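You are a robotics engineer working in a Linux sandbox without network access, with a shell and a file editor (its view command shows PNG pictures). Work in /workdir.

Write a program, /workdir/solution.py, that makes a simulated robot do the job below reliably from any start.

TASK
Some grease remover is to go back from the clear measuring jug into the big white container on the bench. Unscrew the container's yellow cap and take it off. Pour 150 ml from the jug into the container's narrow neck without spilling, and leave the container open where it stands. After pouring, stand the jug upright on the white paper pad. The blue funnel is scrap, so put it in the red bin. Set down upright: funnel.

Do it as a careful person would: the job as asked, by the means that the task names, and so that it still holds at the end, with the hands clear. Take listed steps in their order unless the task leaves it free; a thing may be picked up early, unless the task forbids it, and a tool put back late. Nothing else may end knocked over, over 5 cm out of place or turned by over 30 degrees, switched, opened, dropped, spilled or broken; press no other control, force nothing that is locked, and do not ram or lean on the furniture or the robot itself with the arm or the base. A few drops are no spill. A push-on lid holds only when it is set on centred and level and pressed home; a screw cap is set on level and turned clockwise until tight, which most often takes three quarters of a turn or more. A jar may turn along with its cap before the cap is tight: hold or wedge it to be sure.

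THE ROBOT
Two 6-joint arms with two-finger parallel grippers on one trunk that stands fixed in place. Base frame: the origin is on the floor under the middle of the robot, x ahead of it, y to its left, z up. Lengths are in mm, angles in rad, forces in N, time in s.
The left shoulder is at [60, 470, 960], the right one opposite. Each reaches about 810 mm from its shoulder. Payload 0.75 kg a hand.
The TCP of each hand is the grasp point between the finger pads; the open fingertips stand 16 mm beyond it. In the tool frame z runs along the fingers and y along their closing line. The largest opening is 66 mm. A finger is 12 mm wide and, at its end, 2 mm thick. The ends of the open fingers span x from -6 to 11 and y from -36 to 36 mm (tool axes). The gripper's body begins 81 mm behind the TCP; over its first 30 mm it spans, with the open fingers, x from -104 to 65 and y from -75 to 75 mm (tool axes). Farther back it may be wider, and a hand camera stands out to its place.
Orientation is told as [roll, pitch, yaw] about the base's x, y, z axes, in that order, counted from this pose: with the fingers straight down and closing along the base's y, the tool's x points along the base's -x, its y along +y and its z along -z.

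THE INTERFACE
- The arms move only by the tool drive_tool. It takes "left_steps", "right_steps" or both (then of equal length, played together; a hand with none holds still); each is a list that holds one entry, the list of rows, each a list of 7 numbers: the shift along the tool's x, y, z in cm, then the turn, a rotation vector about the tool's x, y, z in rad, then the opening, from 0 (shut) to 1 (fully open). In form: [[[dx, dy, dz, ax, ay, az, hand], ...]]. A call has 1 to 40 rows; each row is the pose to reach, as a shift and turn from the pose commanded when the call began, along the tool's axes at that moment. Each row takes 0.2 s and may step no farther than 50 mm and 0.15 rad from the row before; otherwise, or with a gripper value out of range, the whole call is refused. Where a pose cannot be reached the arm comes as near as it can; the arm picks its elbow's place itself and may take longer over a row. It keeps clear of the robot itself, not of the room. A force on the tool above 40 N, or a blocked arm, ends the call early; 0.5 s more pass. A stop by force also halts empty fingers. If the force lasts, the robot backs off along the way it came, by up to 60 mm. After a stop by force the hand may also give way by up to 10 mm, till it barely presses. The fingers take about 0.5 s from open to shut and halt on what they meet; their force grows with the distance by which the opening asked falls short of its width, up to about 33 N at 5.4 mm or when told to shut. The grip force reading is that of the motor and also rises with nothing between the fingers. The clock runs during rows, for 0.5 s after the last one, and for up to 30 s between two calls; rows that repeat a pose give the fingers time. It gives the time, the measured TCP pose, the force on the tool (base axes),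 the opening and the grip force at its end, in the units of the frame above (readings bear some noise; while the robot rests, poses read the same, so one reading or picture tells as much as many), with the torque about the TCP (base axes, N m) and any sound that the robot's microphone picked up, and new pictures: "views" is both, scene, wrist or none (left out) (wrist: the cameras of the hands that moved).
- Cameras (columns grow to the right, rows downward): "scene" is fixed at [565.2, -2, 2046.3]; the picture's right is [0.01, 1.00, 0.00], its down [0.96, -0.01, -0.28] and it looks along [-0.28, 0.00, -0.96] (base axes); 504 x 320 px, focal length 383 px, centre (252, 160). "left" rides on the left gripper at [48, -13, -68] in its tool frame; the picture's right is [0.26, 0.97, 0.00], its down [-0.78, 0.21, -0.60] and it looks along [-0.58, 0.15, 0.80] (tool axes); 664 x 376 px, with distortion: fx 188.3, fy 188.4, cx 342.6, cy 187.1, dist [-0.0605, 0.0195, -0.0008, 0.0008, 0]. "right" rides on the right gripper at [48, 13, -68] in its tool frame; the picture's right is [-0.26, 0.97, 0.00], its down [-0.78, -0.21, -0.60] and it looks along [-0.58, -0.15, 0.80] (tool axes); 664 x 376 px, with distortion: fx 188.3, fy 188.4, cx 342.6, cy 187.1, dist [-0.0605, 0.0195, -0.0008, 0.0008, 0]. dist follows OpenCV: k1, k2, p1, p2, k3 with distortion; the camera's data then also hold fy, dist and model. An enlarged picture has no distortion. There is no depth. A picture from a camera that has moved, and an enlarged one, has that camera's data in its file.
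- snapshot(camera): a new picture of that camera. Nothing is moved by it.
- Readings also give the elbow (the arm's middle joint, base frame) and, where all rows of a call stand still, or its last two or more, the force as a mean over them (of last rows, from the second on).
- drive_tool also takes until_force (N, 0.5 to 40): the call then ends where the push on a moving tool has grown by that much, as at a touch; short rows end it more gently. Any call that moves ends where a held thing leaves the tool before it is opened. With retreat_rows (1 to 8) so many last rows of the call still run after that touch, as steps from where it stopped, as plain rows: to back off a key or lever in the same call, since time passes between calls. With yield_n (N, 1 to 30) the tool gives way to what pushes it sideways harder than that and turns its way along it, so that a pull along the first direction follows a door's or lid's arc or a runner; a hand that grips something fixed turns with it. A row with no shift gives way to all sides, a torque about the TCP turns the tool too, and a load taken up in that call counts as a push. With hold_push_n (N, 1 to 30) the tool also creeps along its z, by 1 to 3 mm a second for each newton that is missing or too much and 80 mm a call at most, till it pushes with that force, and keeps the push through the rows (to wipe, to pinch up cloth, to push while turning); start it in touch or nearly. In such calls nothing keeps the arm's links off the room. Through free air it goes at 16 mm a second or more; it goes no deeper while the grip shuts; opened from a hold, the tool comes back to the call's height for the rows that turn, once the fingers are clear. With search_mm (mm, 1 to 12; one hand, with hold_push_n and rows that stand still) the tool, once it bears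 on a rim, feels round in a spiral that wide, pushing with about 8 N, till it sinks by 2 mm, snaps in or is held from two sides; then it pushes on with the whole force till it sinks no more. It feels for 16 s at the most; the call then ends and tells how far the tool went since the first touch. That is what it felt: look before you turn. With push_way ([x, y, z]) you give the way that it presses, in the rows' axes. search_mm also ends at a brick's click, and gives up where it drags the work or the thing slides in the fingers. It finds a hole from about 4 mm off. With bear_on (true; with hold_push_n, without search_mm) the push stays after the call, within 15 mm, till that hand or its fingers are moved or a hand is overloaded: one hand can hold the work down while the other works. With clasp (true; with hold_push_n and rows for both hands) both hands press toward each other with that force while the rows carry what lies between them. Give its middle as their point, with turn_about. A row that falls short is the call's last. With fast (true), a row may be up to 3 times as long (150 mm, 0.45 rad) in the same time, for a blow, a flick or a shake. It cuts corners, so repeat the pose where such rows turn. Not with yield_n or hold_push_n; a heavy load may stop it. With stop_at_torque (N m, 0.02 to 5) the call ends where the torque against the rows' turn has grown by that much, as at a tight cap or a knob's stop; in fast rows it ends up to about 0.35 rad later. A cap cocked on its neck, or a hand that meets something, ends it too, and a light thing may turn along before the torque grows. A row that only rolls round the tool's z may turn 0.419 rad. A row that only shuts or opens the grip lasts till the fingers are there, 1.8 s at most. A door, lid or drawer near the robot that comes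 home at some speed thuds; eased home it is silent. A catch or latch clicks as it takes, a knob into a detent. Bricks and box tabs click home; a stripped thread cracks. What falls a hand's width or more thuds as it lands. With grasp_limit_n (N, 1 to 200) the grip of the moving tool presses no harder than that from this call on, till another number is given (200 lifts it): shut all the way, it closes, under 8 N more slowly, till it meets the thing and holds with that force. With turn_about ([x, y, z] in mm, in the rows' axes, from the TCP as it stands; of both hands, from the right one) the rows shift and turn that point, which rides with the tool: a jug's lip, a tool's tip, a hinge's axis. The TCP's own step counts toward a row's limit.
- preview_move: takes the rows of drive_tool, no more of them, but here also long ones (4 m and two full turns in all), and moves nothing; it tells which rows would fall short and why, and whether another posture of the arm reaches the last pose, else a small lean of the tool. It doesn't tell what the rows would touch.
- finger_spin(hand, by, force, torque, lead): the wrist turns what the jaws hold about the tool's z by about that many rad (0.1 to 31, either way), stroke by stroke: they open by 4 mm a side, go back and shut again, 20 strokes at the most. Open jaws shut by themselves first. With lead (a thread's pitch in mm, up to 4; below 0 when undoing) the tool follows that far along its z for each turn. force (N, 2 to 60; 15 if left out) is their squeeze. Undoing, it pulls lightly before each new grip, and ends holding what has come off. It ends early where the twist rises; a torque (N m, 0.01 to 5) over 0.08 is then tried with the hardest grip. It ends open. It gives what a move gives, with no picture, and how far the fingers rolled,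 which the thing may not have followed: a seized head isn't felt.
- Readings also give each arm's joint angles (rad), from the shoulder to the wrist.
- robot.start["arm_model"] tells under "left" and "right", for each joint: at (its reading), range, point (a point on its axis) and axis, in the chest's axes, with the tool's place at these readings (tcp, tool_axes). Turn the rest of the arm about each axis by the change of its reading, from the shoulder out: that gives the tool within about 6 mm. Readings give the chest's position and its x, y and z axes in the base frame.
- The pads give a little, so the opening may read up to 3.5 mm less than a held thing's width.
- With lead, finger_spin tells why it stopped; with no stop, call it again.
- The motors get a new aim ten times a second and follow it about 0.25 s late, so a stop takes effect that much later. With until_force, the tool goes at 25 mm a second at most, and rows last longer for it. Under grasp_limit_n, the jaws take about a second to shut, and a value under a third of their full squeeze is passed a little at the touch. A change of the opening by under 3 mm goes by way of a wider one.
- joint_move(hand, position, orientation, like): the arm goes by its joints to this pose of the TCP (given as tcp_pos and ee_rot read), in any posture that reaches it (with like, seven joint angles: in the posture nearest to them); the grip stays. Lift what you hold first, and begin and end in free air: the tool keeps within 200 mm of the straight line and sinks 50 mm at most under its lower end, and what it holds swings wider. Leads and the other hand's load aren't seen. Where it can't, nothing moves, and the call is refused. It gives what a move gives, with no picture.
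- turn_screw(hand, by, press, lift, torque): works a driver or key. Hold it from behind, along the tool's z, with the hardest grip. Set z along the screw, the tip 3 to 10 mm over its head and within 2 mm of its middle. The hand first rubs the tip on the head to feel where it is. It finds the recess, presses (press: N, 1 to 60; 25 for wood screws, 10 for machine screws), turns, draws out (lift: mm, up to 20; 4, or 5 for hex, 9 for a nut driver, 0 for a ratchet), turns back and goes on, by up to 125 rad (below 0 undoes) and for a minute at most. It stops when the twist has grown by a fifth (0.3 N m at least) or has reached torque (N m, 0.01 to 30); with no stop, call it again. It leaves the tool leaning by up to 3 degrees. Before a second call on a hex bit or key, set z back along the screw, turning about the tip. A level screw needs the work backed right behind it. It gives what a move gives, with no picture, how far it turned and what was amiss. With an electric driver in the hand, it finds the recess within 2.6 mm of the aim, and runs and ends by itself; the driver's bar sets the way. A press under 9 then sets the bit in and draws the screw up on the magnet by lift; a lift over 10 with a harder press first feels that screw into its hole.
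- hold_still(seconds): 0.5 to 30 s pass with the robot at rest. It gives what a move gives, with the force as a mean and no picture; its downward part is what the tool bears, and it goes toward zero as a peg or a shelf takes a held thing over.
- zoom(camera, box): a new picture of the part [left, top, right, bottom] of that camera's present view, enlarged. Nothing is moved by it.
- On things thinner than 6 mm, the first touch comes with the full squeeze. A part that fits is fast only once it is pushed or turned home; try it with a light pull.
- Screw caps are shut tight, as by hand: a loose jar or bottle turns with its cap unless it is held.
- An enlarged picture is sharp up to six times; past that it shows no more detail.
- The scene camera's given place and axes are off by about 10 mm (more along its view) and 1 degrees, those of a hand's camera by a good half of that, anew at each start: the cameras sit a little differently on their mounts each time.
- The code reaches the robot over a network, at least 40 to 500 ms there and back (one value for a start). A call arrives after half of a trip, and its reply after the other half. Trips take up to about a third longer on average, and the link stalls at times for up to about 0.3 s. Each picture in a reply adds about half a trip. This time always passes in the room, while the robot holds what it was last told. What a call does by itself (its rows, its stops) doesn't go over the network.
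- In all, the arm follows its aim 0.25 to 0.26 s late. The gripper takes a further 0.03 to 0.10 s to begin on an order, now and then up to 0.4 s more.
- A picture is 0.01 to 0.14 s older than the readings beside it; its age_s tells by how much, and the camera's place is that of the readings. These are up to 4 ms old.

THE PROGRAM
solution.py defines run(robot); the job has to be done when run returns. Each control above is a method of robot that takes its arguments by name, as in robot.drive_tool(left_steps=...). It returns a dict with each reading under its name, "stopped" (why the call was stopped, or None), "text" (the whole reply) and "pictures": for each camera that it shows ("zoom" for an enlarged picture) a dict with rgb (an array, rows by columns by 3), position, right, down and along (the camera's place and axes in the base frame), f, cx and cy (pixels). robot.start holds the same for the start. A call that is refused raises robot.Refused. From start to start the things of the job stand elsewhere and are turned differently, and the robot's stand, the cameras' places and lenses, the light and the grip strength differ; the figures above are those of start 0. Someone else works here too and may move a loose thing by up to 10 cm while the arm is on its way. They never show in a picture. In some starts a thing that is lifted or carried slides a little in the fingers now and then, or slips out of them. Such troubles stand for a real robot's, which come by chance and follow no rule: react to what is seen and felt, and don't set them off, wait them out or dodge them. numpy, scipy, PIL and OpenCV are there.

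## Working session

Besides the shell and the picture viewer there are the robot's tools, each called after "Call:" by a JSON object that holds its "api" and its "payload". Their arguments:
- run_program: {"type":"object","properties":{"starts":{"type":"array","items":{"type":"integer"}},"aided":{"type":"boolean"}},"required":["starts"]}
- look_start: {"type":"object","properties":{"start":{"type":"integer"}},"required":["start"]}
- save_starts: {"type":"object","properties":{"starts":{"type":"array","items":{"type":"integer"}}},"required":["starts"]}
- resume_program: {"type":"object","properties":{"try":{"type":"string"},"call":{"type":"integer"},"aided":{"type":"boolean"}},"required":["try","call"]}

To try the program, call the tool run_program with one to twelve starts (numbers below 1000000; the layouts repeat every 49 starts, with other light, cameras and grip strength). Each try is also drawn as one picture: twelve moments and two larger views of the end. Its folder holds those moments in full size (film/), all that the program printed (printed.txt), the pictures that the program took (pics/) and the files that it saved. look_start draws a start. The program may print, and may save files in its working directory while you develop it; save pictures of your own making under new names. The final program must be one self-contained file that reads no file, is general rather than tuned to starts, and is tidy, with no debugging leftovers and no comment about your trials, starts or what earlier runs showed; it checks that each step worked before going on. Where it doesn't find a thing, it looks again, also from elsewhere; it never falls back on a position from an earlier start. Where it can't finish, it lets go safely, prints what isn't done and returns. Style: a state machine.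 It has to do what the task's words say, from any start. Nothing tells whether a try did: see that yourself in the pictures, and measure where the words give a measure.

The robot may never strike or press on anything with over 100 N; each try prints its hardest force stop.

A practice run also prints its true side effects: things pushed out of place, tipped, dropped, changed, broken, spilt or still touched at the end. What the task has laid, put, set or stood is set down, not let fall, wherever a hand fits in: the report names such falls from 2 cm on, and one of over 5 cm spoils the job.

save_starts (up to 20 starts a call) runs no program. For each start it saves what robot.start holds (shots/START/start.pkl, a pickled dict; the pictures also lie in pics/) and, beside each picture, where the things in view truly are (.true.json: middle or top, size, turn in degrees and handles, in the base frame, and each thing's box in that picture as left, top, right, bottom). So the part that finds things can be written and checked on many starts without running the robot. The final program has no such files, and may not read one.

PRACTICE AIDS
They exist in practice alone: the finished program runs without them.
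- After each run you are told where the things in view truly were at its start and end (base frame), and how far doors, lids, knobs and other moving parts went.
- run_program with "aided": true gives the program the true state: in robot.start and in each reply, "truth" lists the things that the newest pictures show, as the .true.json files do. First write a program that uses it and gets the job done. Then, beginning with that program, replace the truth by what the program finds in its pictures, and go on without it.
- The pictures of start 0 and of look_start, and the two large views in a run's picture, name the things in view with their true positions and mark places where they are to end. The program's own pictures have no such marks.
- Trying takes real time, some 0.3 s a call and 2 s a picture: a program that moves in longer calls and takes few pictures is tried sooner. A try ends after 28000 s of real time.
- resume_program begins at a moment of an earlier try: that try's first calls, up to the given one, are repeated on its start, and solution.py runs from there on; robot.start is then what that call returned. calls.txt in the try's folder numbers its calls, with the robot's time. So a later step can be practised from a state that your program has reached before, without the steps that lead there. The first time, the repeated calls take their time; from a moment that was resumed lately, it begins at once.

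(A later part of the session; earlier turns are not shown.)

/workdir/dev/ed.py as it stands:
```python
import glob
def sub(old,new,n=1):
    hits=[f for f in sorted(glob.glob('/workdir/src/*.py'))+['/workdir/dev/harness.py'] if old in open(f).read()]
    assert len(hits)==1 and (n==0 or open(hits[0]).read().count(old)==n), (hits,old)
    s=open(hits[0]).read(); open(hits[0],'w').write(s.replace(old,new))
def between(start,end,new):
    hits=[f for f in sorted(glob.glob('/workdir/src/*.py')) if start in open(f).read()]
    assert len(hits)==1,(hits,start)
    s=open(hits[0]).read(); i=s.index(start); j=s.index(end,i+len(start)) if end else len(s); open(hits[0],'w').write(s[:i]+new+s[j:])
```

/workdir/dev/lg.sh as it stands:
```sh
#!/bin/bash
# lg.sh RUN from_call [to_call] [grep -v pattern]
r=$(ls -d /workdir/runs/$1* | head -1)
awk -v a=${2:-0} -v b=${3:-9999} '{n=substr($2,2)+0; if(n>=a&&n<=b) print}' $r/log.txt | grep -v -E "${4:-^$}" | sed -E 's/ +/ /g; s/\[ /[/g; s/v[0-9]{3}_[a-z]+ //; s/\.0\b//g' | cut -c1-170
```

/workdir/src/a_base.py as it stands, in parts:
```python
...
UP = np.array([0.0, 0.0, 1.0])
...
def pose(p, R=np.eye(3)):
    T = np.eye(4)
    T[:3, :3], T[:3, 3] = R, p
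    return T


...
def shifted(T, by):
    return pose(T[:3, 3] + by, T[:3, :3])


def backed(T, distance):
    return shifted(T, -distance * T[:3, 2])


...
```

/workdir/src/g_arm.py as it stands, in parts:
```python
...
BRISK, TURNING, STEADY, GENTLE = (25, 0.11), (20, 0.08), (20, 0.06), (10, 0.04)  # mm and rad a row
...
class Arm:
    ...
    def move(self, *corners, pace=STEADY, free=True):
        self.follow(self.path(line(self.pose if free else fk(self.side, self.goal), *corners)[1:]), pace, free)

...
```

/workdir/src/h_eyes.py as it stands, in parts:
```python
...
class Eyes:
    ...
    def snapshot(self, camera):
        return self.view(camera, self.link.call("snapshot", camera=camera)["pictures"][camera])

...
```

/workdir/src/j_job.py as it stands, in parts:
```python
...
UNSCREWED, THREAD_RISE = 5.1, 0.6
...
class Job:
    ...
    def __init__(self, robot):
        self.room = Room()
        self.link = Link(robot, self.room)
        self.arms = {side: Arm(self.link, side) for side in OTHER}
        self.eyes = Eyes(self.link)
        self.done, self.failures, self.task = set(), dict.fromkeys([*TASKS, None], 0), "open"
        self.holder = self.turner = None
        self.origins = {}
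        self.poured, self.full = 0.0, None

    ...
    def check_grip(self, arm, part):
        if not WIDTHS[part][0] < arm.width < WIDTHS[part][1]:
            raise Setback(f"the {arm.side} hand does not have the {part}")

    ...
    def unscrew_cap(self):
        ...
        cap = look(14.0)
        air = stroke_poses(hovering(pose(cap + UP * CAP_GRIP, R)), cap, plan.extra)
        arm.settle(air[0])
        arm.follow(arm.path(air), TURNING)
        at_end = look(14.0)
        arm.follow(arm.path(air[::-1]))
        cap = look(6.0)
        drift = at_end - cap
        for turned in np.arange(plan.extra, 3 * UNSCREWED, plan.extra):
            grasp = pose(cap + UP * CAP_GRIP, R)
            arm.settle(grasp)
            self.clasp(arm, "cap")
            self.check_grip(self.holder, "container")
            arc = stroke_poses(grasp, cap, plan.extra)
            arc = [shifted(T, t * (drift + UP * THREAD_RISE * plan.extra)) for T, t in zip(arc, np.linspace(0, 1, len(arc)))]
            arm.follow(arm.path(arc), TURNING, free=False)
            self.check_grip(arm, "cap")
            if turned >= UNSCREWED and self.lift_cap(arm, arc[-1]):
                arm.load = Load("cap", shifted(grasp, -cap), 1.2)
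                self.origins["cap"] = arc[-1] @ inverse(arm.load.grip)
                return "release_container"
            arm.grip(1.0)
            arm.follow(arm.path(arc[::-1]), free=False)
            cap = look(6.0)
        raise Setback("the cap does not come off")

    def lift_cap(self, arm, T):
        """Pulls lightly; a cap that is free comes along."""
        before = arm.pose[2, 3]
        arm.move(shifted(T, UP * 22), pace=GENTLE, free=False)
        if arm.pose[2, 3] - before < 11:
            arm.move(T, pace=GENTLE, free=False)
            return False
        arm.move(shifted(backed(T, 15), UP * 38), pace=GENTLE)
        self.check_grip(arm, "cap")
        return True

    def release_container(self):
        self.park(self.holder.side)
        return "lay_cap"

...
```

View /workdir/runs/040_start75/film.png

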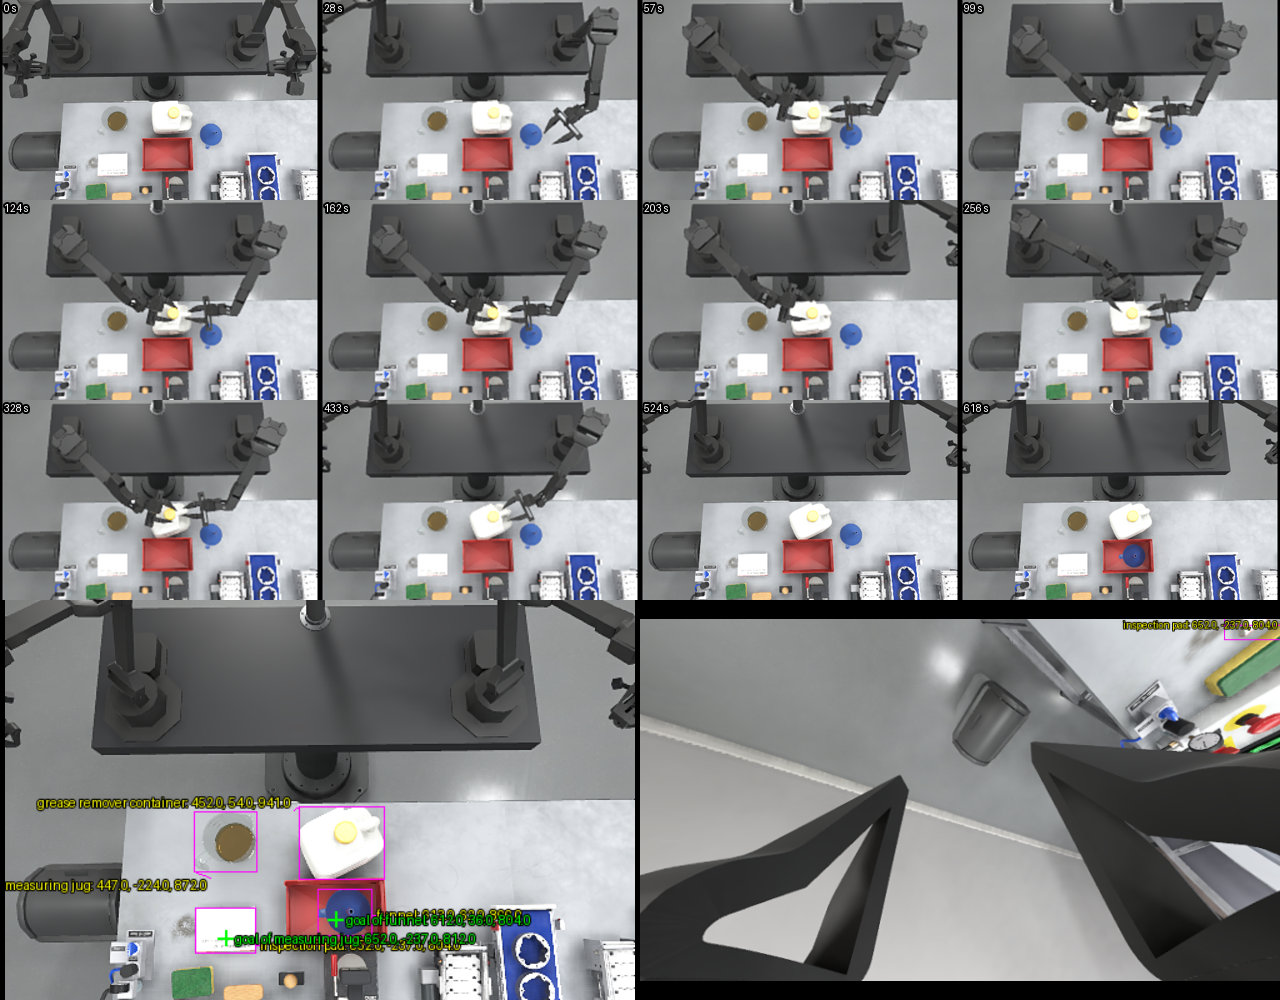

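```bash
cd /workdir; dev/lg.sh 040_start75 100 222 "examine scene (pad|jug|fun|bin)| grip right .* w 6" | cut -c1-140 | awk 'NR<22 || (NR>40)' | grep -E "#(10|11|15|16|20|21)" | head -70; python3 - <<'EOF'
import glob,re,numpy as np
for f in sorted(glob.glob('/workdir/runs/0[34][0-9]*/log.txt')):
    if f.split('/')[3][:3]<'035': continue
    L=open(f).read().split('\n'); st=''; prev=None; out=[]; y0=None; y=None; tot=0; n=0
    for l in L:
        m=re.search(r'STATE (\w+)',l)
        if m: st=m[1]; prev=None
        if st!='unscrew_cap': continue
        m=re.search(r'lid=\[.*?\] y(\S+)',l)
        if m:
            yy=float(m[1]); tot+= 0 if y is None else (yy-y+20)%360-20; y=yy
        m=re.search(r'(mv|grip) \w+ \[(.*?)\] err \[(.*?)\].* w (\S+) F \[(.*?)\] bend (\S+)',l)
        if m:
            cur=(m[1],float(m[2].split()[2]),float(m[3].split()[2]),float(m[4]),float(m[5].split(',')[2]),float(m[6]))
            if prev and prev[0]=='mv' and cur[0]=='mv' and cur[3]<55 and prev[3]<55 and cur[1]>prev[1] and abs((cur[1]-cur[2])-(prev[1]-prev[2])-22)<3: out.append('[turned>%d rise %.0f e%.0f->%.0f Fz %.0f->%.0f w%.0f b%.2f]'%(tot,cur[1]-prev[1],prev[2],cur[2],prev[4],cur[4],cur[3],cur[5]))
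            prev=cur
    if out: print(f.split('/')[3],*out)
EOF
```

```text
 232.4 #100 refine left container's end 0.63 d [10.42 4.24 14.27] (447 41 818 y100 t4.3) container=[439, 53, 941] y97 t0
 236.4 #101 mv left [426. 201. 1023.] err [0.6 -0.3 -2.1] 0.4deg w 52.9 F [-13.4, 5.7, 0.3] bend 1.86
 237.6 #102 mv left [431. 173. 1019.] err [0.7 0.2 2.4] 0.3deg w 52.9 F [-13, 6.4, 0.8] bend 1.82
 237.6 #103 refine left container's end 0.61 d [-3. -2.07 -2.44] (440 38 816 y99 t5.1) container=[439, 53, 941] y97 t0
 240.1 #104 mv left [428. 173. 1015.] err [0.7 -0.8 0.4] 0.1deg w 52.9 F [-11.1, 3.6, 1.3] bend 1.81
 241.5 #105 mv left [434. 130. 1001.] err [-0.6 1.3 -1.1] 0.2deg w 52.9 F [-12.2, 6.8, 0.4] bend 1.75
 243.1 #106 grip left [434. 128. 1000.] err [-0. -0.1 -1.7] 0.1deg w 21 F [-8, 7.9, 1.2] bend 1.74
 243.1 #106 STATE unscrew_cap cpu 34 real 479
 243.1 #106 plan turn the cap right 8.1
 251.6 #108 mv right [379. 17. 1109.] err [-0.7 4.8 -7.4] 0.6deg w 65.5 F [-8.3, -16.7, -4.9] bend 1.27
 251.6 #109 refine right cap 0.99 d [-2.81 6.82 7.23] (437 59 1071 y0 t4.1) lid=[440, 52, 1079] y70 t0
 254 #110 mv right [408. 37. 1113.] err [1.2 -2. -2.1] 0.6deg w 65.5 F [-8.8, -19.4, -6.8] bend 1.09
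 255 #111 mv right [408. 41. 1117.] err [0.7 1.4 2.2] 0.2deg w 65.5 F [-8.7, -14.9, -4.7] bend 1.08
 256 #112 mv right [409. 39. 1116.] err [1.3 -0.3 0.9] 0.4deg w 65.5 F [-4.4, -9.3, -1.3] bend 1.08
 260.3 #113 mv right [425. 24. 1112.] err [-2.1 -0.5 -3.7] 0.9deg w 65.5 F [-15.7, -12.4, -6.2] bend 1.11
 260.3 #114 refine right cap 0.94 d [0.6 -3.06 -12.81] (438 55 1058 y0 t4.7) lid=[440, 52, 1079] y70 t0
 265.9 #115 mv right [404. 41. 1114.] err [-2.5 1.7 -1.9] 0.9deg w 65.5 F [-7.9, -20.6, -7.3] bend 1.09
 265.9 #116 refine right cap 0.93 d [0.99 -0.82 -1.83] (438 58 1069 y0 t4.4) lid=[440, 52, 1079] y70 t0
 268.1 #117 mv right [441. 56. 1086.] err [3.3 -1.9 0.3] 0.4deg w 65.5 F [-10.8, -19.4, -3.9] bend 1.00
 269.1 #118 mv right [439. 58. 1085.] err [0.3 -0.3 0.2] 0.4deg w 65.5 F [-10.7, -19.3, -4.7] bend 0.99
 270.7 #119 grip right [439. 59. 1086.] err [0.2 0.6 1.5] 0.2deg w 45.3 F [-5.5, -6.5, 3.2] bend 0.99
 347.3 #150 refine right cap 0.91 d [3.18 1.8 -0.19] (451 61 1069 y0 t4.5) lid=[453, 55, 1079] y84 t0
 349.5 #151 grip right [447. 61. 1086.] err [0.1 1.1 1. ] 0.1deg w 46.4 F [-9.4, -18.9, 0.6] bend 0.95
 353.9 #152 mv right [450. 63. 1079.] err [0.5 3.4 5.1] 1.1deg w 43.5 F [-11.4, -2.9, -2] bend 0.96
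 359.9 #154 mv right [450. 62. 1083.] err [0.2 0.3 -2.2] 0.3deg w 66 F [-9.8, -23.1, -5.7] bend 0.94
 359.9 #155 refine right cap 0.95 d [1.93 1.75 -1.65] (453 63 1067 y0 t4.5) lid=[455, 57, 1079] y85 t0
 362.1 #156 grip right [450. 63. 1083.] err [0.5 1. -1.7] 0.5deg w 46.4 F [-10.6, -20.2, -0.4] bend 0.92
 366.4 #157 mv right [452. 64. 1078.] err [0.1 3.1 5.7] 0.8deg w 43.4 F [-14.9, -5.5, -1.3] bend 0.95
 367.8 #158 mv right [452. 64. 1081.] err [0.2 2.4 -13.2] 1.4deg w 43.4 F [-9.9, -5.3, -7.8] bend 0.90
 369.4 #159 mv right [451. 68. 1077.] err [-0.3 6.3 4.3] 1.0deg w 43.4 F [15.8, 21.4, 13.7] bend 0.94
 375.3 #161 mv right [452. 64. 1081.] err [0.3 0.8 -2.2] 0.3deg w 66 F [-9.8, -20.9, -5.2] bend 0.92
 375.3 #162 refine right cap 0.98 d [-0.45 0.99 0.27] (452 64 1068 y0 t4.6) lid=[455, 57, 1079] y87 t0
 377.5 #163 grip right [453. 65. 1082.] err [0.7 1.8 -1.3] 0.3deg w 45.4 F [-10.9, -21.6, -0.5] bend 0.91
 377.5 #164 STOP stopped in row 11 (right hand): the force on the tool passed its limit at 40 N (the readings are from after the stop); the 
 380.3 #164 SETBACK the right arm did not get through: stopped in row 11 (right hand): the force on the tool passed its limit at 40 N (the r
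 380.3 #164 STATE survey cpu 39 real 705
 381.9 #165 grip left [429. 118. 1001.] err [-6. -10.2 -1. ] 1.5deg w 43.9 F [-1.7, -1, 2.1] bend 1.73
 383.4 #166 mv left [419. 183. 1015.] err [-2.1 2.6 -3.5] 1.0deg w 43.9 F [14.5, -5.9, -3.6] bend 1.84
 383.4 #167 TEXT ["left hand out of reach, approached as far as the arm can: row 18 (row 18: the arm can't take that pose from this posture;
 391.4 #168 mv left [579. 398. 1120.] err [-3.3 -1.5 13.9] 1.4deg w 43.9 F [1.8, -1.8, 4.7] bend 1.75
 391.4 #168 SETBACK the left arm did not get through: it fell short
 391.4 #168 STATE survey cpu 39 real 727
 459.9 #200 grip right [453. 64. 1087.] err [1.2 1.8 0.3] 0.5deg w 45.8 F [-1, 4, 6.8] bend 0.91
 464.6 #201 mv right [451. 65. 1078.] err [-2.7 4.9 2.6] 0.9deg w 43.2 F [-17.9, -6.7, 0.1] bend 0.94
 470.5 #203 mv right [454. 62. 1086.] err [1.8 -0.4 -1.2] 0.5deg w 66 F [-10.8, -22.1, -6.2] bend 0.91
 470.5 #204 refine right cap 0.94 d [-0.79 -1.38 -2.44] (452 61 1068 y0 t4.5) lid=[455, 54, 1079] y88 t0
 472.6 #205 grip right [454. 63. 1086.] err [1.6 0.3 -0.6] 0.3deg w 44.9 F [-5.2, -10.9, -0.8] bend 0.91
 477.3 #206 mv right [451. 64. 1079.] err [-1.7 5.1 5.6] 1.0deg w 42.9 F [-7.8, 3.1, 0.7] bend 0.96
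 483.4 #208 mv right [452. 61. 1084.] err [1.1 -0.4 -0.9] 0.2deg w 65.7 F [-9.9, -21.8, -5.9] bend 0.93
 483.4 #209 refine right cap 0.97 d [-0.38 0.23 -1.17] (452 61 1067 y0 t4.6) lid=[454, 55, 1079] y88 t0
 485.5 #210 grip right [451. 62. 1086.] err [-0.1 1.1 1.2] 0.4deg w 45.4 F [-9.5, -20.2, -0.4] bend 0.92
 489.9 #211 mv right [449. 66. 1080.] err [-3.8 6.6 8.2] 1.6deg w 41.9 F [-11.4, 2, -2.4] bend 0.96
 495.8 #213 mv right [453. 61. 1083.] err [1.6 -0.5 -0.1] 0.1deg w 65.8 F [-11, -22.6, -5.8] bend 0.93
 495.8 #214 refine right cap 0.98 d [-0.19 0.99 1.56] (451 62 1069 y0 t4.3) lid=[454, 55, 1079] y88 t0
 497.6 #215 mv right [451. 66. 1086.] err [-1. 3.1 1.6] 0.7deg w 65.8 F [-6.2, -12, -1.6] bend 0.93
 498.6 #216 mv right [453. 61. 1083.] err [1. -2. -1.7] 0.8deg w 65.8 F [-6, -14.2, -2.7] bend 0.92
 500.2 #217 grip right [451. 63. 1084.] err [-0.6 -0.4 -0.3] 0.6deg w 45.6 F [-2.1, -3, 2.1] bend 0.92
 500.2 #218 STOP stopped in row 10 (right hand): the force on the tool passed its limit at 40 N (the readings are from after the stop); the 
 502.8 #218 SETBACK the right arm did not get through: stopped in row 10 (right hand): the force on the tool passed its limit at 40 N (the r
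 502.8 #218 STATE survey cpu 52 real 925
 504.4 #219 grip left [429. 121. 999.] err [-4. -11.6 1.1] 1.5deg w 44.5 F [1.7, 0.8, 0.8] bend 1.89
035_start12 [turned>217 rise 16 e-0->-6 Fz -2->-8 w46 b1.14] [turned>217 rise 26 e-6->-4 Fz -8->-9 w46 b1.08]
035_start13 [turned>211 rise 17 e-2->-7 Fz -5->-10 w46 b1.24]
035_start14 [turned>282 rise 23 e-2->-1 Fz -6->-7 w46 b1.05]
035_start15 [turned>223 rise 15 e1->-6 Fz 1->-8 w46 b1.04]
035_start16 [turned>230 rise 15 e1->-6 Fz -7->-6 w46 b1.31]
035_start17 [turned>278 rise 20 e1->-2 Fz -5->-6 w46 b0.98] [turned>278 rise 19 e-2->-7 Fz -6->-5 w46 b0.95]
035_start20 [turned>229 rise 20 e-1->-3 Fz -6->-8 w46 b0.94]
035_start21 [turned>225 rise 16 e2->-4 Fz -2->-9 w46 b1.74]
035_start22 [turned>290 rise 16 e-0->-6 Fz -1->-8 w46 b1.12] [turned>290 rise 25 e-6->-5 Fz -8->-8 w46 b1.09]
035_start6 [turned>269 rise 15 e-1->-8 Fz -6->-8 w46 b1.13]
036_start17 [turned>283 rise 22 e-0->-1 Fz -6->-7 w46 b1.03] [turned>283 rise 14 e-1->-10 Fz -7->-8 w46 b1.01]
036_start18 [turned>253 rise 21 e-4->-4 Fz -8->-8 w46 b1.02]
036_start19 [turned>271 rise 19 e0->-3 Fz -5->-7 w46 b1.25]
036_start21 [turned>226 rise 12 e6->-3 Fz -0->-11 w46 b1.74]
036_start22 [turned>238 rise 16 e-0->-6 Fz 1->-7 w46 b1.00] [turned>238 rise 23 e-6->-7 Fz -7->-8 w46 b0.97]
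036_start23 [turned>279 rise 16 e0->-6 Fz 1->-7 w45 b1.03] [turned>279 rise 26 e-6->-4 Fz -7->-8 w45 b0.99]
036_start24 [turned>238 rise 16 e-0->-6 Fz -5->-9 w46 b1.46]
036_start25 [turned>224 rise 19 e-1->-4 Fz -8->-9 w46 b1.44]
036_start27 [turned>223 rise 18 e1->-4 Fz -5->-8 w48 b1.16]
036_start28 [turned>214 rise 15 e1->-6 Fz -0->-7 w46 b1.30]
036_start29 [turned>224 rise 15 e1->-6 Fz 0->-9 w46 b1.54]
036_start32 [turned>284 rise 20 e7->5 Fz -8->-9 w46 b1.13]
039_start31 [turned>284 rise 21 e-1->-2 Fz -7->-8 w46 b1.04] [turned>284 rise 19 e-2->-8 Fz -8->-9 w46 b1.01]
039_start33 [turned>269 rise 20 e-2->-4 Fz -9->-10 w46 b1.03]
039_start34 [turned>290 rise 17 e2->-3 Fz -6->-7 w45 b0.92] [turned>290 rise 23 e-3->-3 Fz -7->-3 w45 b0.90]
039_start35 [turned>206 rise 16 e0->-6 Fz -0->-8 w46 b1.14] [turned>206 rise 25 e-6->-6 Fz -8->-7 w46 b1.10]
039_start36 [turned>290 rise 17 e0->-4 Fz -7->-9 w46 b1.07]
039_start37 [turned>263 rise 20 e1->-1 Fz -4->-6 w45 b1.04] [turned>263 rise 20 e-1->-5 Fz -6->-6 w45 b1.04]
039_start38 [turned>223 rise 23 e-0->1 Fz -5->-7 w46 b1.07]
039_start49 [turned>257 rise 15 e1->-6 Fz 5->-7 w46 b1.44]
039_start50 [turned>273 rise 16 e-0->-6 Fz -8->-10 w46 b1.09]
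039_start51 [turned>275 rise 15 e1->-6 Fz -0->-10 w46 b1.09]
039_start54 [turned>255 rise 15 e-1->-8 Fz -6->-8 w46 b1.00] [turned>255 rise 24 e-8->-8 Fz -8->-9 w46 b0.96]
039_start56 [turned>255 rise 18 e0->-4 Fz -5->-8 w46 b1.11]
040_start18 [turned>261 rise 20 e-1->-4 Fz -8->-9 w46 b1.01] [turned>261 rise 19 e-4->-9 Fz -9->-7 w46 b0.94]
040_start33 [turned>271 rise 21 e-2->-3 Fz -9->-10 w46 b1.01]
040_start54 [turned>251 rise 18 e-0->-4 Fz -7->-8 w46 b0.98] [turned>251 rise 19 e-4->-10 Fz -8->-7 w46 b0.94]
040_start55 [turned>269 rise 16 e0->-6 Fz -7->-9 w46 b1.14]
040_start57 [turned>282 rise 18 e-1->-6 Fz -6->-8 w46 b1.07] [turned>282 rise 26 e-6->-5 Fz -8->-7 w46 b1.02]
040_start59 [turned>285 rise 15 e2->-5 Fz -0->-9 w46 b1.11]
040_start62 [turned>219 rise 16 e1->-5 Fz -8->-8 w45 b1.24]
040_start63 [turned>291 rise 22 e0->-0 Fz -6->-7 w46 b1.07]
040_start64 [turned>226 rise 19 e2->-2 Fz -1->-2 w46 b1.09] [turned>226 rise 18 e-2->-8 Fz -2->-5 w46 b1.08]
040_start66 [turned>282 rise 19 e-0->-3 Fz -6->-7 w46 b1.03] [turned>282 rise 20 e-3->-7 Fz -7->-7 w46 b1.00]
040_start70 [turned>218 rise 16 e3->-3 Fz -6->-10 w46 b1.73]
040_start75 [turned>291 rise 11 e3->-9 Fz -1->-9 w45 b0.96] [turned>332 rise 6 e5->-10 Fz -3->-13 w43 b0.96] [turned>354 rise 3 e6->-13 Fz -1->-8 w43 b0.90]
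```

```bash
cd /workdir; sed -n '68,80p' runs/040_start75/calls.txt | cut -c1-150; cat > solution.py <<'EOF'
import numpy as np
from scipy.spatial.transform import Rotation
def run(robot):
    r = robot.start
    R = Rotation.from_euler("xyz", r["right_ee_rot"]).as_matrix() @ np.diag([-1., 1, -1])
    up = R.T @ np.array([0, 0, 1.0])
    print(r["right_tcp_pos"], r["right_ft_force"], r["right_width"])
    for k in range(10):
        r = robot.drive_tool(right_steps=[[[*(up * 0.5).tolist(), 0, 0, 0, 0]]])
        t = robot.snapshot(camera="right").get("truth") or []
        print(5 * (k + 1), r["right_tcp_pos"], r["right_ft_force"], r["right_width"], r["stopped"], [(x["name"][-9:], x.get("centre"), x.get("yaw"), x.get("tilt")) for x in t if x["name"][-3:] in ("lid", "ner")])
        if r["stopped"]: break
EOF
```

```text
68 155.7 s zoom
69 157.7 s drive_tool
70 162.1 s drive_tool
71 163.4 s drive_tool
72 165.0 s drive_tool
73 166.5 s drive_tool
74 170.9 s drive_tool
75 171.1 s zoom
76 173.1 s drive_tool
77 178.0 s drive_tool
78 179.4 s drive_tool
79 181.1 s drive_tool
80 182.7 s drive_tool
```

Call:
{"api": "resume_program", "payload": {"try": "040_start75", "call": 70, "aided": true}}

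```text
start 75: the program ran to its end; ended at 176 s after 20 calls; force stops 0; side effects: degreaser/cap is still touched; degreaser is still touched; picture: runs/041_start75/film.png
truly, at the start (base frame, mm): grease remover container middle [437.0, 59.0, 941.0], turned 92.0 degrees; measuring jug middle [447.0, -224.0, 872.0], turned -50.0 degrees; inspection pad middle [652.0, -237.0, 804.0], turned -89.0 degrees; funnel middle [517.0, 264.0, 862.0], turned -18.0 degrees; reject bin top [605.0, 34.0, 804.0], turned 0.0 degrees; lid middle [437.0, 59.0, 1075.0], turned 92.0 degrees
truly, at the end (base frame, mm): grease remover container middle [441.0, 56.0, 941.0], turned 92.0 degrees; measuring jug middle [447.0, -224.0, 872.0], turned -50.0 degrees; inspection pad middle [652.0, -237.0, 804.0], turned -89.0 degrees; funnel middle [517.0, 264.0, 862.0], turned -18.0 degrees; reject bin top [605.0, 34.0, 804.0], turned 0.0 degrees; lid middle [445.0, 52.0, 1118.0], turned 63.0 degrees; reject bin middle [605.0, 34.0, 862.0], turned 0.0 degrees; height gauge lever middle [748.0, 31.0, 938.0], turned to -0.0 degrees (shut 0.0, open 60.0); gauge platen middle [750.0, 74.0, 838.0], slid to -0.0 (shut 0.0, open 55.0); height gauge middle [770.0, 74.0, 905.0], turned -90.0 degrees; tool drawer middle [503.0, -130.0, 687.0], slid to 0.0 (shut 0.0, open 360.0); rubber stamp middle [770.0, -71.0, 839.0], turned -90.0 degrees; height gauge zero button middle [835.0, 119.0, 839.0], slid to -0.0 (shut 0.0, open 4.0)
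truly, parts that move: height gauge lever turns from 0 (shut) to 60 (open) degrees: -0 at the start, -0 to -0 on the way, -0 at the end; gauge platen slides from 0 (shut) to 55 (open) mm: -0 at the start, -0 to -0 on the way, -0 at the end; tool drawer slides from 0 (shut) to 360 (open) mm: 0 at the start, 0 to 0 on the way, 0 at the end; height gauge zero button slides from 0 (shut) to 4 (open) mm: -0 at the start, -0 to -0 on the way, -0 at the end
[435.3, 63.3, 1076.4] [-14.7, -10.1, 0.5] 45.3
5 [435.3, 62.9, 1076.4] [-13.2, -8.6, -0.5] 45.3 None [('container', [440.0, 56.0, 942.0], 92.0, 0), ('lid', [440.0, 55.0, 1080.0], 63.0, 3)]
10 [435.4, 62.3, 1077.9] [-16.1, -10.3, -8.2] 45.3 None [('container', [441.0, 56.0, 942.0], 92.0, 0), ('lid', [440.0, 55.0, 1081.0], 63.0, 3)]
15 [435.6, 62.6, 1082.5] [-15.6, -12.0, -6.8] 45.3 None [('container', [441.0, 56.0, 941.0], 92.0, 0), ('lid', [440.0, 55.0, 1086.0], 63.0, 2)]
20 [436.4, 62.6, 1087.2] [-15.5, -12.5, -7.0] 45.3 None [('container', [441.0, 56.0, 941.0], 92.0, 0), ('lid', [441.0, 55.0, 1091.0], 63.0, 2)]
25 [437.2, 62.0, 1090.3] [-15.9, -12.3, -8.5] 45.3 None [('container', [441.0, 56.0, 941.0], 92.0, 0), ('lid', [443.0, 53.0, 1094.0], 63.0, 2)]
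30 [440.5, 60.1, 1095.6] [-14.1, -13.7, -7.6] 45.3 None [('container', [441.0, 56.0, 941.0], 92.0, 0), ('lid', [445.0, 52.0, 1100.0], 63.0, 2)]
35 [441.1, 59.6, 1100.2] [-13.9, -12.5, -7.5] 45.3 None [('container', [441.0, 56.0, 941.0], 92.0, 0), ('lid', [445.0, 52.0, 1104.0], 63.0, 2)]
40 [441.7, 59.9, 1106.5] [-13.9, -13.2, -6.9] 45.3 None [('container', [441.0, 56.0, 941.0], 92.0, 0), ('lid', [445.0, 52.0, 1110.0], 63.0, 2)]
45 [441.7, 59.5, 1110.6] [-14.4, -13.5, -7.9] 45.3 None [('container', [441.0, 56.0, 941.0], 92.0, 0), ('lid', [445.0, 52.0, 1114.0], 63.0, 2)]
50 [442.0, 59.4, 1114.3] [-12.7, -12.7, -9.2] 45.3 None [('container', [441.0, 56.0, 941.0], 92.0, 0), ('lid', [445.0, 52.0, 1118.0], 63.0, 2)]
```

Call:
{"api": "resume_program", "payload": {"try": "040_start75", "call": 76, "aided": true}}

```text
start 75: the program ran to its end; ended at 188 s after 14 calls; force stops 1, the hardest at 40 N; side effects: degreaser is still touched; degreaser/cap is still touched; picture: runs/042_start75/film.png
truly, at the start (base frame, mm): grease remover container middle [437.0, 59.0, 941.0], turned 92.0 degrees; measuring jug middle [447.0, -224.0, 872.0], turned -50.0 degrees; inspection pad middle [652.0, -237.0, 804.0], turned -89.0 degrees; funnel middle [517.0, 264.0, 862.0], turned -18.0 degrees; reject bin top [605.0, 34.0, 804.0], turned 0.0 degrees; lid middle [437.0, 59.0, 1075.0], turned 92.0 degrees
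truly, at the end (base frame, mm): grease remover container middle [440.0, 57.0, 941.0], turned 92.0 degrees; measuring jug middle [447.0, -224.0, 872.0], turned -50.0 degrees; inspection pad middle [652.0, -237.0, 804.0], turned -89.0 degrees; funnel middle [517.0, 264.0, 862.0], turned -18.0 degrees; reject bin top [605.0, 34.0, 804.0], turned 0.0 degrees; lid middle [440.0, 46.0, 1084.0], turned 19.0 degrees; reject bin middle [605.0, 34.0, 862.0], turned 0.0 degrees; height gauge lever middle [748.0, 31.0, 938.0], turned to -0.0 degrees (shut 0.0, open 60.0); gauge platen middle [750.0, 74.0, 838.0], slid to -0.0 (shut 0.0, open 55.0); height gauge middle [770.0, 74.0, 905.0], turned -90.0 degrees; tool drawer middle [503.0, -130.0, 687.0], slid to 0.0 (shut 0.0, open 360.0); rubber stamp middle [770.0, -71.0, 839.0], turned -90.0 degrees
truly, parts that move: height gauge lever turns from 0 (shut) to 60 (open) degrees: -0 at the start, -0 to -0 on the way, -0 at the end; gauge platen slides from 0 (shut) to 55 (open) mm: -0 at the start, -0 to -0 on the way, -0 at the end; tool drawer slides from 0 (shut) to 360 (open) mm: 0 at the start, 0 to 0 on the way, 0 at the end
[443.1, 60.7, 1085.9] [-2.0, -7.1, 0.5] 51.6
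5 [443.1, 60.5, 1086.0] [-6.0, -17.2, -7.7] 51.6 None [('container', [441.0, 57.0, 942.0], 92.0, 0), ('lid', [441.0, 46.0, 1083.0], 22.0, 42)]
10 [443.1, 60.3, 1086.0] [-6.9, -20.3, -10.3] 51.4 None [('container', [440.0, 57.0, 942.0], 92.0, 0), ('lid', [441.0, 47.0, 1083.0], 22.0, 42)]
15 [443.1, 60.3, 1086.0] [-8.4, -21.7, -13.3] 51.4 None [('container', [440.0, 57.0, 942.0], 92.0, 0), ('lid', [441.0, 47.0, 1083.0], 22.0, 41)]
20 [443.0, 60.0, 1086.2] [-7.5, -22.7, -14.2] 51.4 None [('container', [440.0, 57.0, 942.0], 92.0, 0), ('lid', [441.0, 47.0, 1083.0], 22.0, 41)]
25 [443.0, 59.9, 1086.3] [-8.6, -24.4, -18.8] 51.3 None [('container', [440.0, 57.0, 942.0], 92.0, 0), ('lid', [441.0, 47.0, 1083.0], 21.0, 40)]
30 [443.2, 60.0, 1086.4] [-11.9, -28.9, -20.0] 51.1 None [('container', [440.0, 57.0, 942.0], 92.0, 0), ('lid', [441.0, 47.0, 1083.0], 22.0, 40)]
35 [444.5, 60.5, 1089.0] [3.6, 8.1, 5.9] 52.5 stopped in row 1 (right hand): the force on the tool passed its limit at 40 N (the readings are from after the stop); the commanded pose is now the measured one [('container', [440.0, 57.0, 941.0], 92.0, 0), ('lid', [440.0, 46.0, 1084.0], 19.0, 41)]
```

Call:
{"api": "resume_program", "payload": {"try": "040_start75", "call": 77, "aided": true}}

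```text
start 75: the program ran to its end; ended at 196 s after 20 calls; force stops 0; side effects: degreaser is still touched; degreaser/cap is still touched; picture: runs/043_start75/film.png
truly, at the start (base frame, mm): grease remover container middle [437.0, 59.0, 941.0], turned 92.0 degrees; measuring jug middle [447.0, -224.0, 872.0], turned -50.0 degrees; inspection pad middle [652.0, -237.0, 804.0], turned -89.0 degrees; funnel middle [517.0, 264.0, 862.0], turned -18.0 degrees; reject bin top [605.0, 34.0, 804.0], turned 0.0 degrees; lid middle [437.0, 59.0, 1075.0], turned 92.0 degrees
truly, at the end (base frame, mm): grease remover container middle [441.0, 53.0, 941.0], turned 97.0 degrees; measuring jug middle [447.0, -224.0, 872.0], turned -50.0 degrees; inspection pad middle [652.0, -237.0, 804.0], turned -89.0 degrees; funnel middle [517.0, 264.0, 862.0], turned -18.0 degrees; reject bin top [605.0, 34.0, 804.0], turned 0.0 degrees; lid middle [443.0, 48.0, 1088.0], turned 49.0 degrees; reject bin middle [605.0, 34.0, 862.0], turned 0.0 degrees; height gauge lever middle [748.0, 31.0, 938.0], turned to -0.0 degrees (shut 0.0, open 60.0); gauge platen middle [750.0, 74.0, 838.0], slid to -0.0 (shut 0.0, open 55.0); height gauge middle [770.0, 74.0, 905.0], turned -90.0 degrees; rubber stamp middle [770.0, -71.0, 839.0], turned -90.0 degrees; height gauge zero button middle [835.0, 119.0, 839.0], slid to -0.0 (shut 0.0, open 4.0)
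truly, parts that move: height gauge lever turns from 0 (shut) to 60 (open) degrees: -0 at the start, -0 to -0 on the way, -0 at the end; gauge platen slides from 0 (shut) to 55 (open) mm: -0 at the start, -0 to -0 on the way, -0 at the end; tool drawer slides from 0 (shut) to 360 (open) mm: 0 at the start, 0 to 0 on the way, 0 at the end; height gauge zero button slides from 0 (shut) to 4 (open) mm: -0 at the start, -0 to -0 on the way, -0 at the end
[439.4, 59.8, 1077.5] [-12.8, -8.4, -2.1] 48.8
5 [439.5, 60.0, 1077.7] [-11.8, -7.5, -5.8] 48.8 None [('container', [440.0, 53.0, 942.0], 97.0, 0), ('lid', [444.0, 46.0, 1084.0], 47.0, 36)]
10 [439.6, 60.0, 1077.7] [-14.7, -10.8, -8.4] 48.8 None [('container', [440.0, 53.0, 942.0], 97.0, 0), ('lid', [444.0, 46.0, 1084.0], 48.0, 35)]
15 [439.6, 59.9, 1077.9] [-15.1, -10.4, -10.5] 48.6 None [('container', [440.0, 52.0, 942.0], 97.0, 0), ('lid', [444.0, 46.0, 1084.0], 48.0, 35)]
20 [439.9, 60.0, 1077.8] [-17.5, -14.5, -13.6] 48.6 None [('container', [440.0, 53.0, 942.0], 97.0, 0), ('lid', [444.0, 46.0, 1084.0], 48.0, 34)]
25 [439.9, 60.1, 1078.6] [-19.5, -15.8, -15.9] 48.1 None [('container', [440.0, 53.0, 942.0], 97.0, 0), ('lid', [444.0, 46.0, 1084.0], 48.0, 32)]
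30 [439.6, 60.5, 1080.6] [-21.3, -17.7, -11.0] 46.6 None [('container', [440.0, 53.0, 942.0], 97.0, 0), ('lid', [443.0, 47.0, 1085.0], 48.0, 29)]
35 [440.1, 60.9, 1081.7] [-23.8, -20.5, -13.6] 46.4 None [('container', [440.0, 53.0, 942.0], 97.0, 0), ('lid', [444.0, 48.0, 1086.0], 48.0, 28)]
40 [440.6, 61.1, 1082.8] [-23.5, -22.1, -22.5] 46.4 None [('container', [441.0, 53.0, 942.0], 97.0, 0), ('lid', [444.0, 48.0, 1087.0], 48.0, 28)]
45 [440.6, 61.1, 1083.8] [-23.4, -22.0, -22.8] 46.4 None [('container', [441.0, 53.0, 941.0], 97.0, 0), ('lid', [443.0, 48.0, 1088.0], 49.0, 27)]
50 [440.2, 61.2, 1084.2] [-8.8, -7.2, -8.4] 46.4 None [('container', [441.0, 53.0, 941.0], 97.0, 0), ('lid', [443.0, 48.0, 1088.0], 49.0, 27)]
```

```bash
cd /workdir; cat > /tmp/e.py <<'EOF'
exec(open('/workdir/dev/ed.py').read())
between('''        """Pulls lightly; a cap that is free comes along."""''','''    def release_container(''','''        """Pulls lightly, then a little more; a cap that is free comes along."""
        before = arm.pose[2, 3]
        for height in (18, 25, 32):
            arm.move(shifted(T, UP * height), pace=GENTLE, free=False)
            if arm.pose[2, 3] - before > 9:
                arm.move(shifted(T, UP * 32), shifted(backed(T, 15), UP * 40), pace=GENTLE, free=False)
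                self.check_grip(arm, "cap")
                return True
        arm.move(shifted(T, UP * 5), pace=GENTLE, free=False)
        return False

''')
sub('''        for turned in np.arange(plan.extra, 3 * UNSCREWED, plan.extra):
''','''        for _ in np.arange(0, 2 * UNSCREWED, plan.extra):
''')
sub('''            self.check_grip(arm, "cap")
            if turned >= UNSCREWED and''','''            self.check_grip(arm, "cap")
            self.turned += plan.extra
            if self.turned >= UNSCREWED and''')
sub('self.poured, self.full = 0.0, None','self.turned, self.poured, self.full = 0.0, 0.0, None')
EOF
python3 /tmp/e.py; dev/lg.sh 040_start55 62 70 | cut -c1-250; grep -h TEXT runs/040_start55/log.txt runs/040_start57/log.txt runs/040_start75/log.txt | cut -c1-420; dev/lg.sh 040_start57 104 114; dev/lg.sh 040_start54 247 262;  dev/lg.sh 040_start33 108 140 "examine scene (pad|cap|fun|bin|cont|open)"; grep -c TEXT runs/039*/log.txt runs/040*/log.txt | tr '\n' ' '
```

```text
 130.6 #62 mv left [277. -48. 1116.] err [-2.2 -4.2 -7.1] 0.6deg w 45.6 F [1.4, 0.5, -9.2] bend 1.11
 130.6 #62 STATE release_container cpu 20 real 259
 132 #63 grip right [282. -131. 1006.] err [1.7 2. -3.1] 0.8deg w 46.6 F [-2.2, -1.4, -0.5] bend 2.05
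 133.5 #64 mv right [280. -188. 1039.] err [-0.7 -1.9 -0.7] 0.8deg w 46.6 F [9.2, 7.7, -1.6] bend 2.09
 133.5 #65 TEXT ["right hand out of reach, approached as far as the arm can: row 17 (row 17: the arm can't take that pose from this posture; short by 27 mm and 0.105 rad)
 141.7 #66 mv right [327. -305. 1075.] err [2.5 2.9 -0.3] 0.6deg w 46.6 F [9.3, 1.9, 3.9] bend 2.48
 141.7 #66 SETBACK the right arm did not get through: it fell short
 141.7 #66 STATE survey cpu 20 real 280
 147.8 #68 mv right [251. -627. 1153.] err [2.6 1.3 -1.2] 1.7deg w 46.6 F [-5.1, 6.8, -9.8] bend 1.51
 157.2 #70 mv left [316. 565. 1123.] err [-4. 1.4 3.1] 1.4deg w 43.9 F [-5.3, 1.3, -2.6] bend 1.78
 157.2 #70 plan hold the load aside left 1.6
 133.5 #65 TEXT ["right hand out of reach, approached as far as the arm can: row 17 (row 17: the arm can't take that pose from this posture; short by 27.0 mm and 0.105 rad)"]
 195.1 #108 TEXT ["right hand out of reach, approached as far as the arm can: row 19 (row 19: the arm can't take that pose from this posture; short by 8.0 mm and 0.035 rad)"]
 184.2 #82 TEXT ["left hand out of reach, approached as far as the arm can: row 19 (row 19: the arm can't take that pose from this posture; short by 24.0 mm and 0.087 rad)"]
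 383.4 #167 TEXT ["left hand out of reach, approached as far as the arm can: row 18 (row 18: the arm can't take that pose from this posture; short by 21.0 mm and 0.07 rad)"]
 195.1 #104 examine scene pad (476 -433 800 y97 t0) -> 1.00 (476 -433 800 y97 t0) pad=[475, -434, 804] y97 t0
 195.1 #105 examine scene funnel (535 216 800 y-13 t0) -> 0.93 (535 216 800 y-13 t0) funnel=[544, 214, 862] y-13 t0
 195.1 #106 examine scene bin (455 11 800 y-0 t0) -> 0.60 (455 11 800 y-0 t0) bin=[454, 10, 804] y0 tNone
 195.1 #107 examine scene cap (483 -221 800 y59 t0) -> 1.00 (483 -221 800 y59 t0) 
 195.1 #107 STATE choose cpu 44 real 397
 195.1 #107 STATE take_jug cpu 44 real 397
 195.1 #108 TEXT ["right hand out of reach, approached as far as the arm can: row 19 (row 19: the arm can't take that pose from this posture; short by 8 mm and 0.035 rad)
 213.6 #109 mv right [338. -711. 1263.] err [-1.8 0.2 -3.3] 0.4deg w 32.9 F [-7.7, 1.9, -8.2] bend 1.84
 213.6 #109 SETBACK the right arm did not get through: it fell short
 213.6 #109 STATE survey cpu 45 real 412
 217.8 #111 mv right [247. -628. 1156.] err [-1. 0.7 1.3] 0.3deg w 32.9 F [-4.9, 5, -12.1] bend 1.50
 217.8 #113 examine scene container (301 48 800 y91 t0) -> 0.58 (301 48 800 y90 t0) container=[302, 49, 941] y91 t0
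 217.8 #114 examine scene open container (301 48 800 y91 t0) -> 0.86 (301 48 800 y91 t0) container=[302, 49, 941] y91 t0
 406.7 #247 mv left [497. 301. 946.] err [-0.1 -0.1 1.1] 0.3deg w 39.5 F [-12.1, 4.6, 1.7] bend 1.93
 406.7 #248 refine left funnel 0.86 d [-0.48 0.31 -0.76] (523 278 801 y-32 t1.1) funnel=[531, 273, 862] y-30 t0
 408.2 #249 mv left [497. 303. 943.] err [0.9 0. -0.9] 0.1deg w 39.5 F [-10.1, 2.8, 2.1] bend 1.93
 409.5 #250 mv left [521. 278. 916.] err [-0.4 1.9 -2.4] 0.2deg w 39.5 F [-13.6, 4.1, 2.9] bend 1.86
 410.3 #251 mv left [521. 274. 919.] err [-0.5 -2.6 1. ] 0.5deg w 39.5 F [-10.6, 3, 3.5] bend 1.86
 411.1 #252 mv left [522. 276. 917.] err [0.2 0.6 -0.4] 0.3deg w 39.5 F [-10.2, 3.6, 1.8] bend 1.86
 412.4 #253 grip left [523. 277. 918.] err [1. 1. -0.1] 0.5deg w 12.8 F [-12.1, 4.2, 1.4] bend 1.85
 414.2 #254 mv left [521. 277. 952.] err [-0.2 1.2 -6.4] 0.9deg w 0 F [-0.2, -0.4, -9.2] bend 1.81
 414.2 #254 SETBACK the left hand has lost the funnel
 415.8 #255 grip left [521. 277. 954.] err [-0.5 1. -4.2] 0.9deg w 33 F [2, -0.3, -8] bend 1.81
 415.8 #255 STATE survey cpu 123 real 1673
 421 #256 mv left [245. 625. 1156.] err [-2.7 -3.3 1.6] 1.3deg w 33 F [2, 0.5, -8.5] bend 1.51
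 421 #258 examine scene container (401 46 800 y90 t0) -> 0.48 (401 46 800 y91 t0) container=[401, 47, 941] y90 t0
 421 #259 examine scene open container (401 46 800 y90 t0) -> 0.73 (401 46 800 y91 t0) container=[401, 47, 941] y90 t0
 421 #260 examine scene jug (497 -379 800 y-89 t0) -> 0.77 (496 -379 800 y-89 t0) jug=[495, -390, 881] y-89 t0
 421 #261 examine scene pad (481 -391 800 y17 t0) -> 1.00 (481 -391 800 y17 t0) pad=[481, -392, 804] y17 t0
 421 #262 examine scene funnel (521 280 800 y-32 t0) -> 0.92 (520 282 800 y-32 t0) funnel=[528, 277, 862] y-31 t0
 223.9 #109 examine scene jug (269 -183 800 y-22 t0) -> 0.77 (267 -174 800 y-17 t0) jug=[282, -178, 872] y-17 t0
 223.9 #113 STATE choose cpu 46 real 490
 223.9 #113 STATE take_jug cpu 46 real 490
 245 #115 mv right [306. -320. 1023.] err [0.5 -3.1 1.1] 0.2deg w 32.8 F [1.7, 0.1, 5.4] bend 2.07
 245 #116 gauge 0.66 ml 304.9 d [18.35 17.48 28.12] (285 -148 829 y-25 t6.5) jug=[282, -178, 872] y-17 t0
 254.1 #117 mv right [318. -317. 1044.] err [-1.8 0.9 -2.8] 0.6deg w 32.8 F [-11.2, -0.8, -7.6] bend 1.97
 254.1 #118 gauge 0.67 ml 302.7 d [-3.05 2.92 0.12] (282 -145 829 y-24 t6.3) jug=[282, -178, 872] y-17 t0
 265.4 #119 mv right [330. -291. 950.] err [3.8 -3. 1.1] 1.1deg w 32.8 F [2.5, 2.5, 6.8] bend 2.42
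 265.4 #120 gauge 0.23 ml 331.6 d [-3.11 -0.08 -7.67] (282 -142 821 y-27 t9.3) jug=[282, -178, 872] y-17 t0
 274 #121 mv right [314. -293. 936.] err [0.9 0. 0.4] 0.1deg w 32.8 F [3, -0.2, 7.2] bend 2.53
 274 #122 gauge 0.17 ml 305.2 d [1.35 -10.01 -1.13] (282 -154 820 y-30 t7.8) jug=[282, -178, 872] y-17 t0
 274 #122 SETBACK the jug is not where it was
 274 #122 STATE survey cpu 77 real 598
 289.1 #124 mv right [248. -627. 1152.] err [0.3 1.8 -2.3] 0.4deg w 32.8 F [-5.7, 6.2, -11.9] bend 1.51
 289.1 #128 examine scene jug (267 -174 800 y-17 t0) -> 0.74 (267 -173 800 y-17 t0) jug=[282, -178, 872] y-17 t0
 289.1 #132 STATE choose cpu 85 real 633
 289.1 #132 STATE take_jug cpu 85 real 633
 304.7 #133 mv right [307. -317. 1025.] err [1.3 0. 2.6] 0.2deg w 32.8 F [2.5, -1.3, 6.6] bend 2.07
 304.7 #134 gauge 0.66 ml 301.8 d [8.74 15.3 28.09] (275 -151 829 y-20 t6.4) jug=[282, -178, 872] y-17 t0
 312.6 #135 mv right [313. -310. 1045.] err [-1.2 -0.3 -2.8] 0.3deg w 32.8 F [-10.4, -2.6, -7.5] bend 1.99
 312.6 #136 gauge 0.65 ml 303.3 d [-4.09 4.39 -0.48] (270 -146 828 y-21 t6.4) jug=[282, -178, 872] y-17 t0
 322.5 #137 mv right [324. -288. 950.] err [2.2 -0.8 2.8] 0.5deg w 32.8 F [3.7, 2.6, 6.9] bend 2.39
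 322.5 #138 gauge 0.36 ml 282.4 d [21.76 3.44 -11.58] (295 -147 816 y-27 t3) jug=[282, -178, 872] y-17 t0
 329.9 #139 mv right [329. -284. 943.] err [-0.5 0.2 -2.4] 0.4deg w 32.8 F [13.4, -0.5, -4.7] bend 2.43
 329.9 #140 gauge 0.54 ml 301.5 d [3.29 -24.55 2.23] (296 -170 818 y-25 t3.7) jug=[282, -178, 872] y-17 t0
runs/039_start31/log.txt:0 runs/039_start33/log.txt:0 runs/039_start34/log.txt:0 runs/039_start35/log.txt:0 runs/039_start36/log.txt:0 runs/039_start37/log.txt:0 runs/039_start38/log.txt:0 runs/039_start49/log.txt:0 runs/039_start50/log.txt:0 runs/039_start51/log.txt:0 runs/039_start54/log.txt:0 runs/039_start56/log.txt:0 runs/040_start18/log.txt:0 runs/040_start33/log.txt:0 runs/040_start54/log.txt:0 runs/040_start55/log.txt:1 runs/040_start57/log.txt:1 runs/040_start59/log.txt:0 runs/040_start62/log.txt:0 runs/040_start63/log.txt:0 runs/040_start64/log.txt:0 runs/040_start66/log.txt:0 runs/040_start70/log.txt:0 runs/040_start75/log.txt:2 
```

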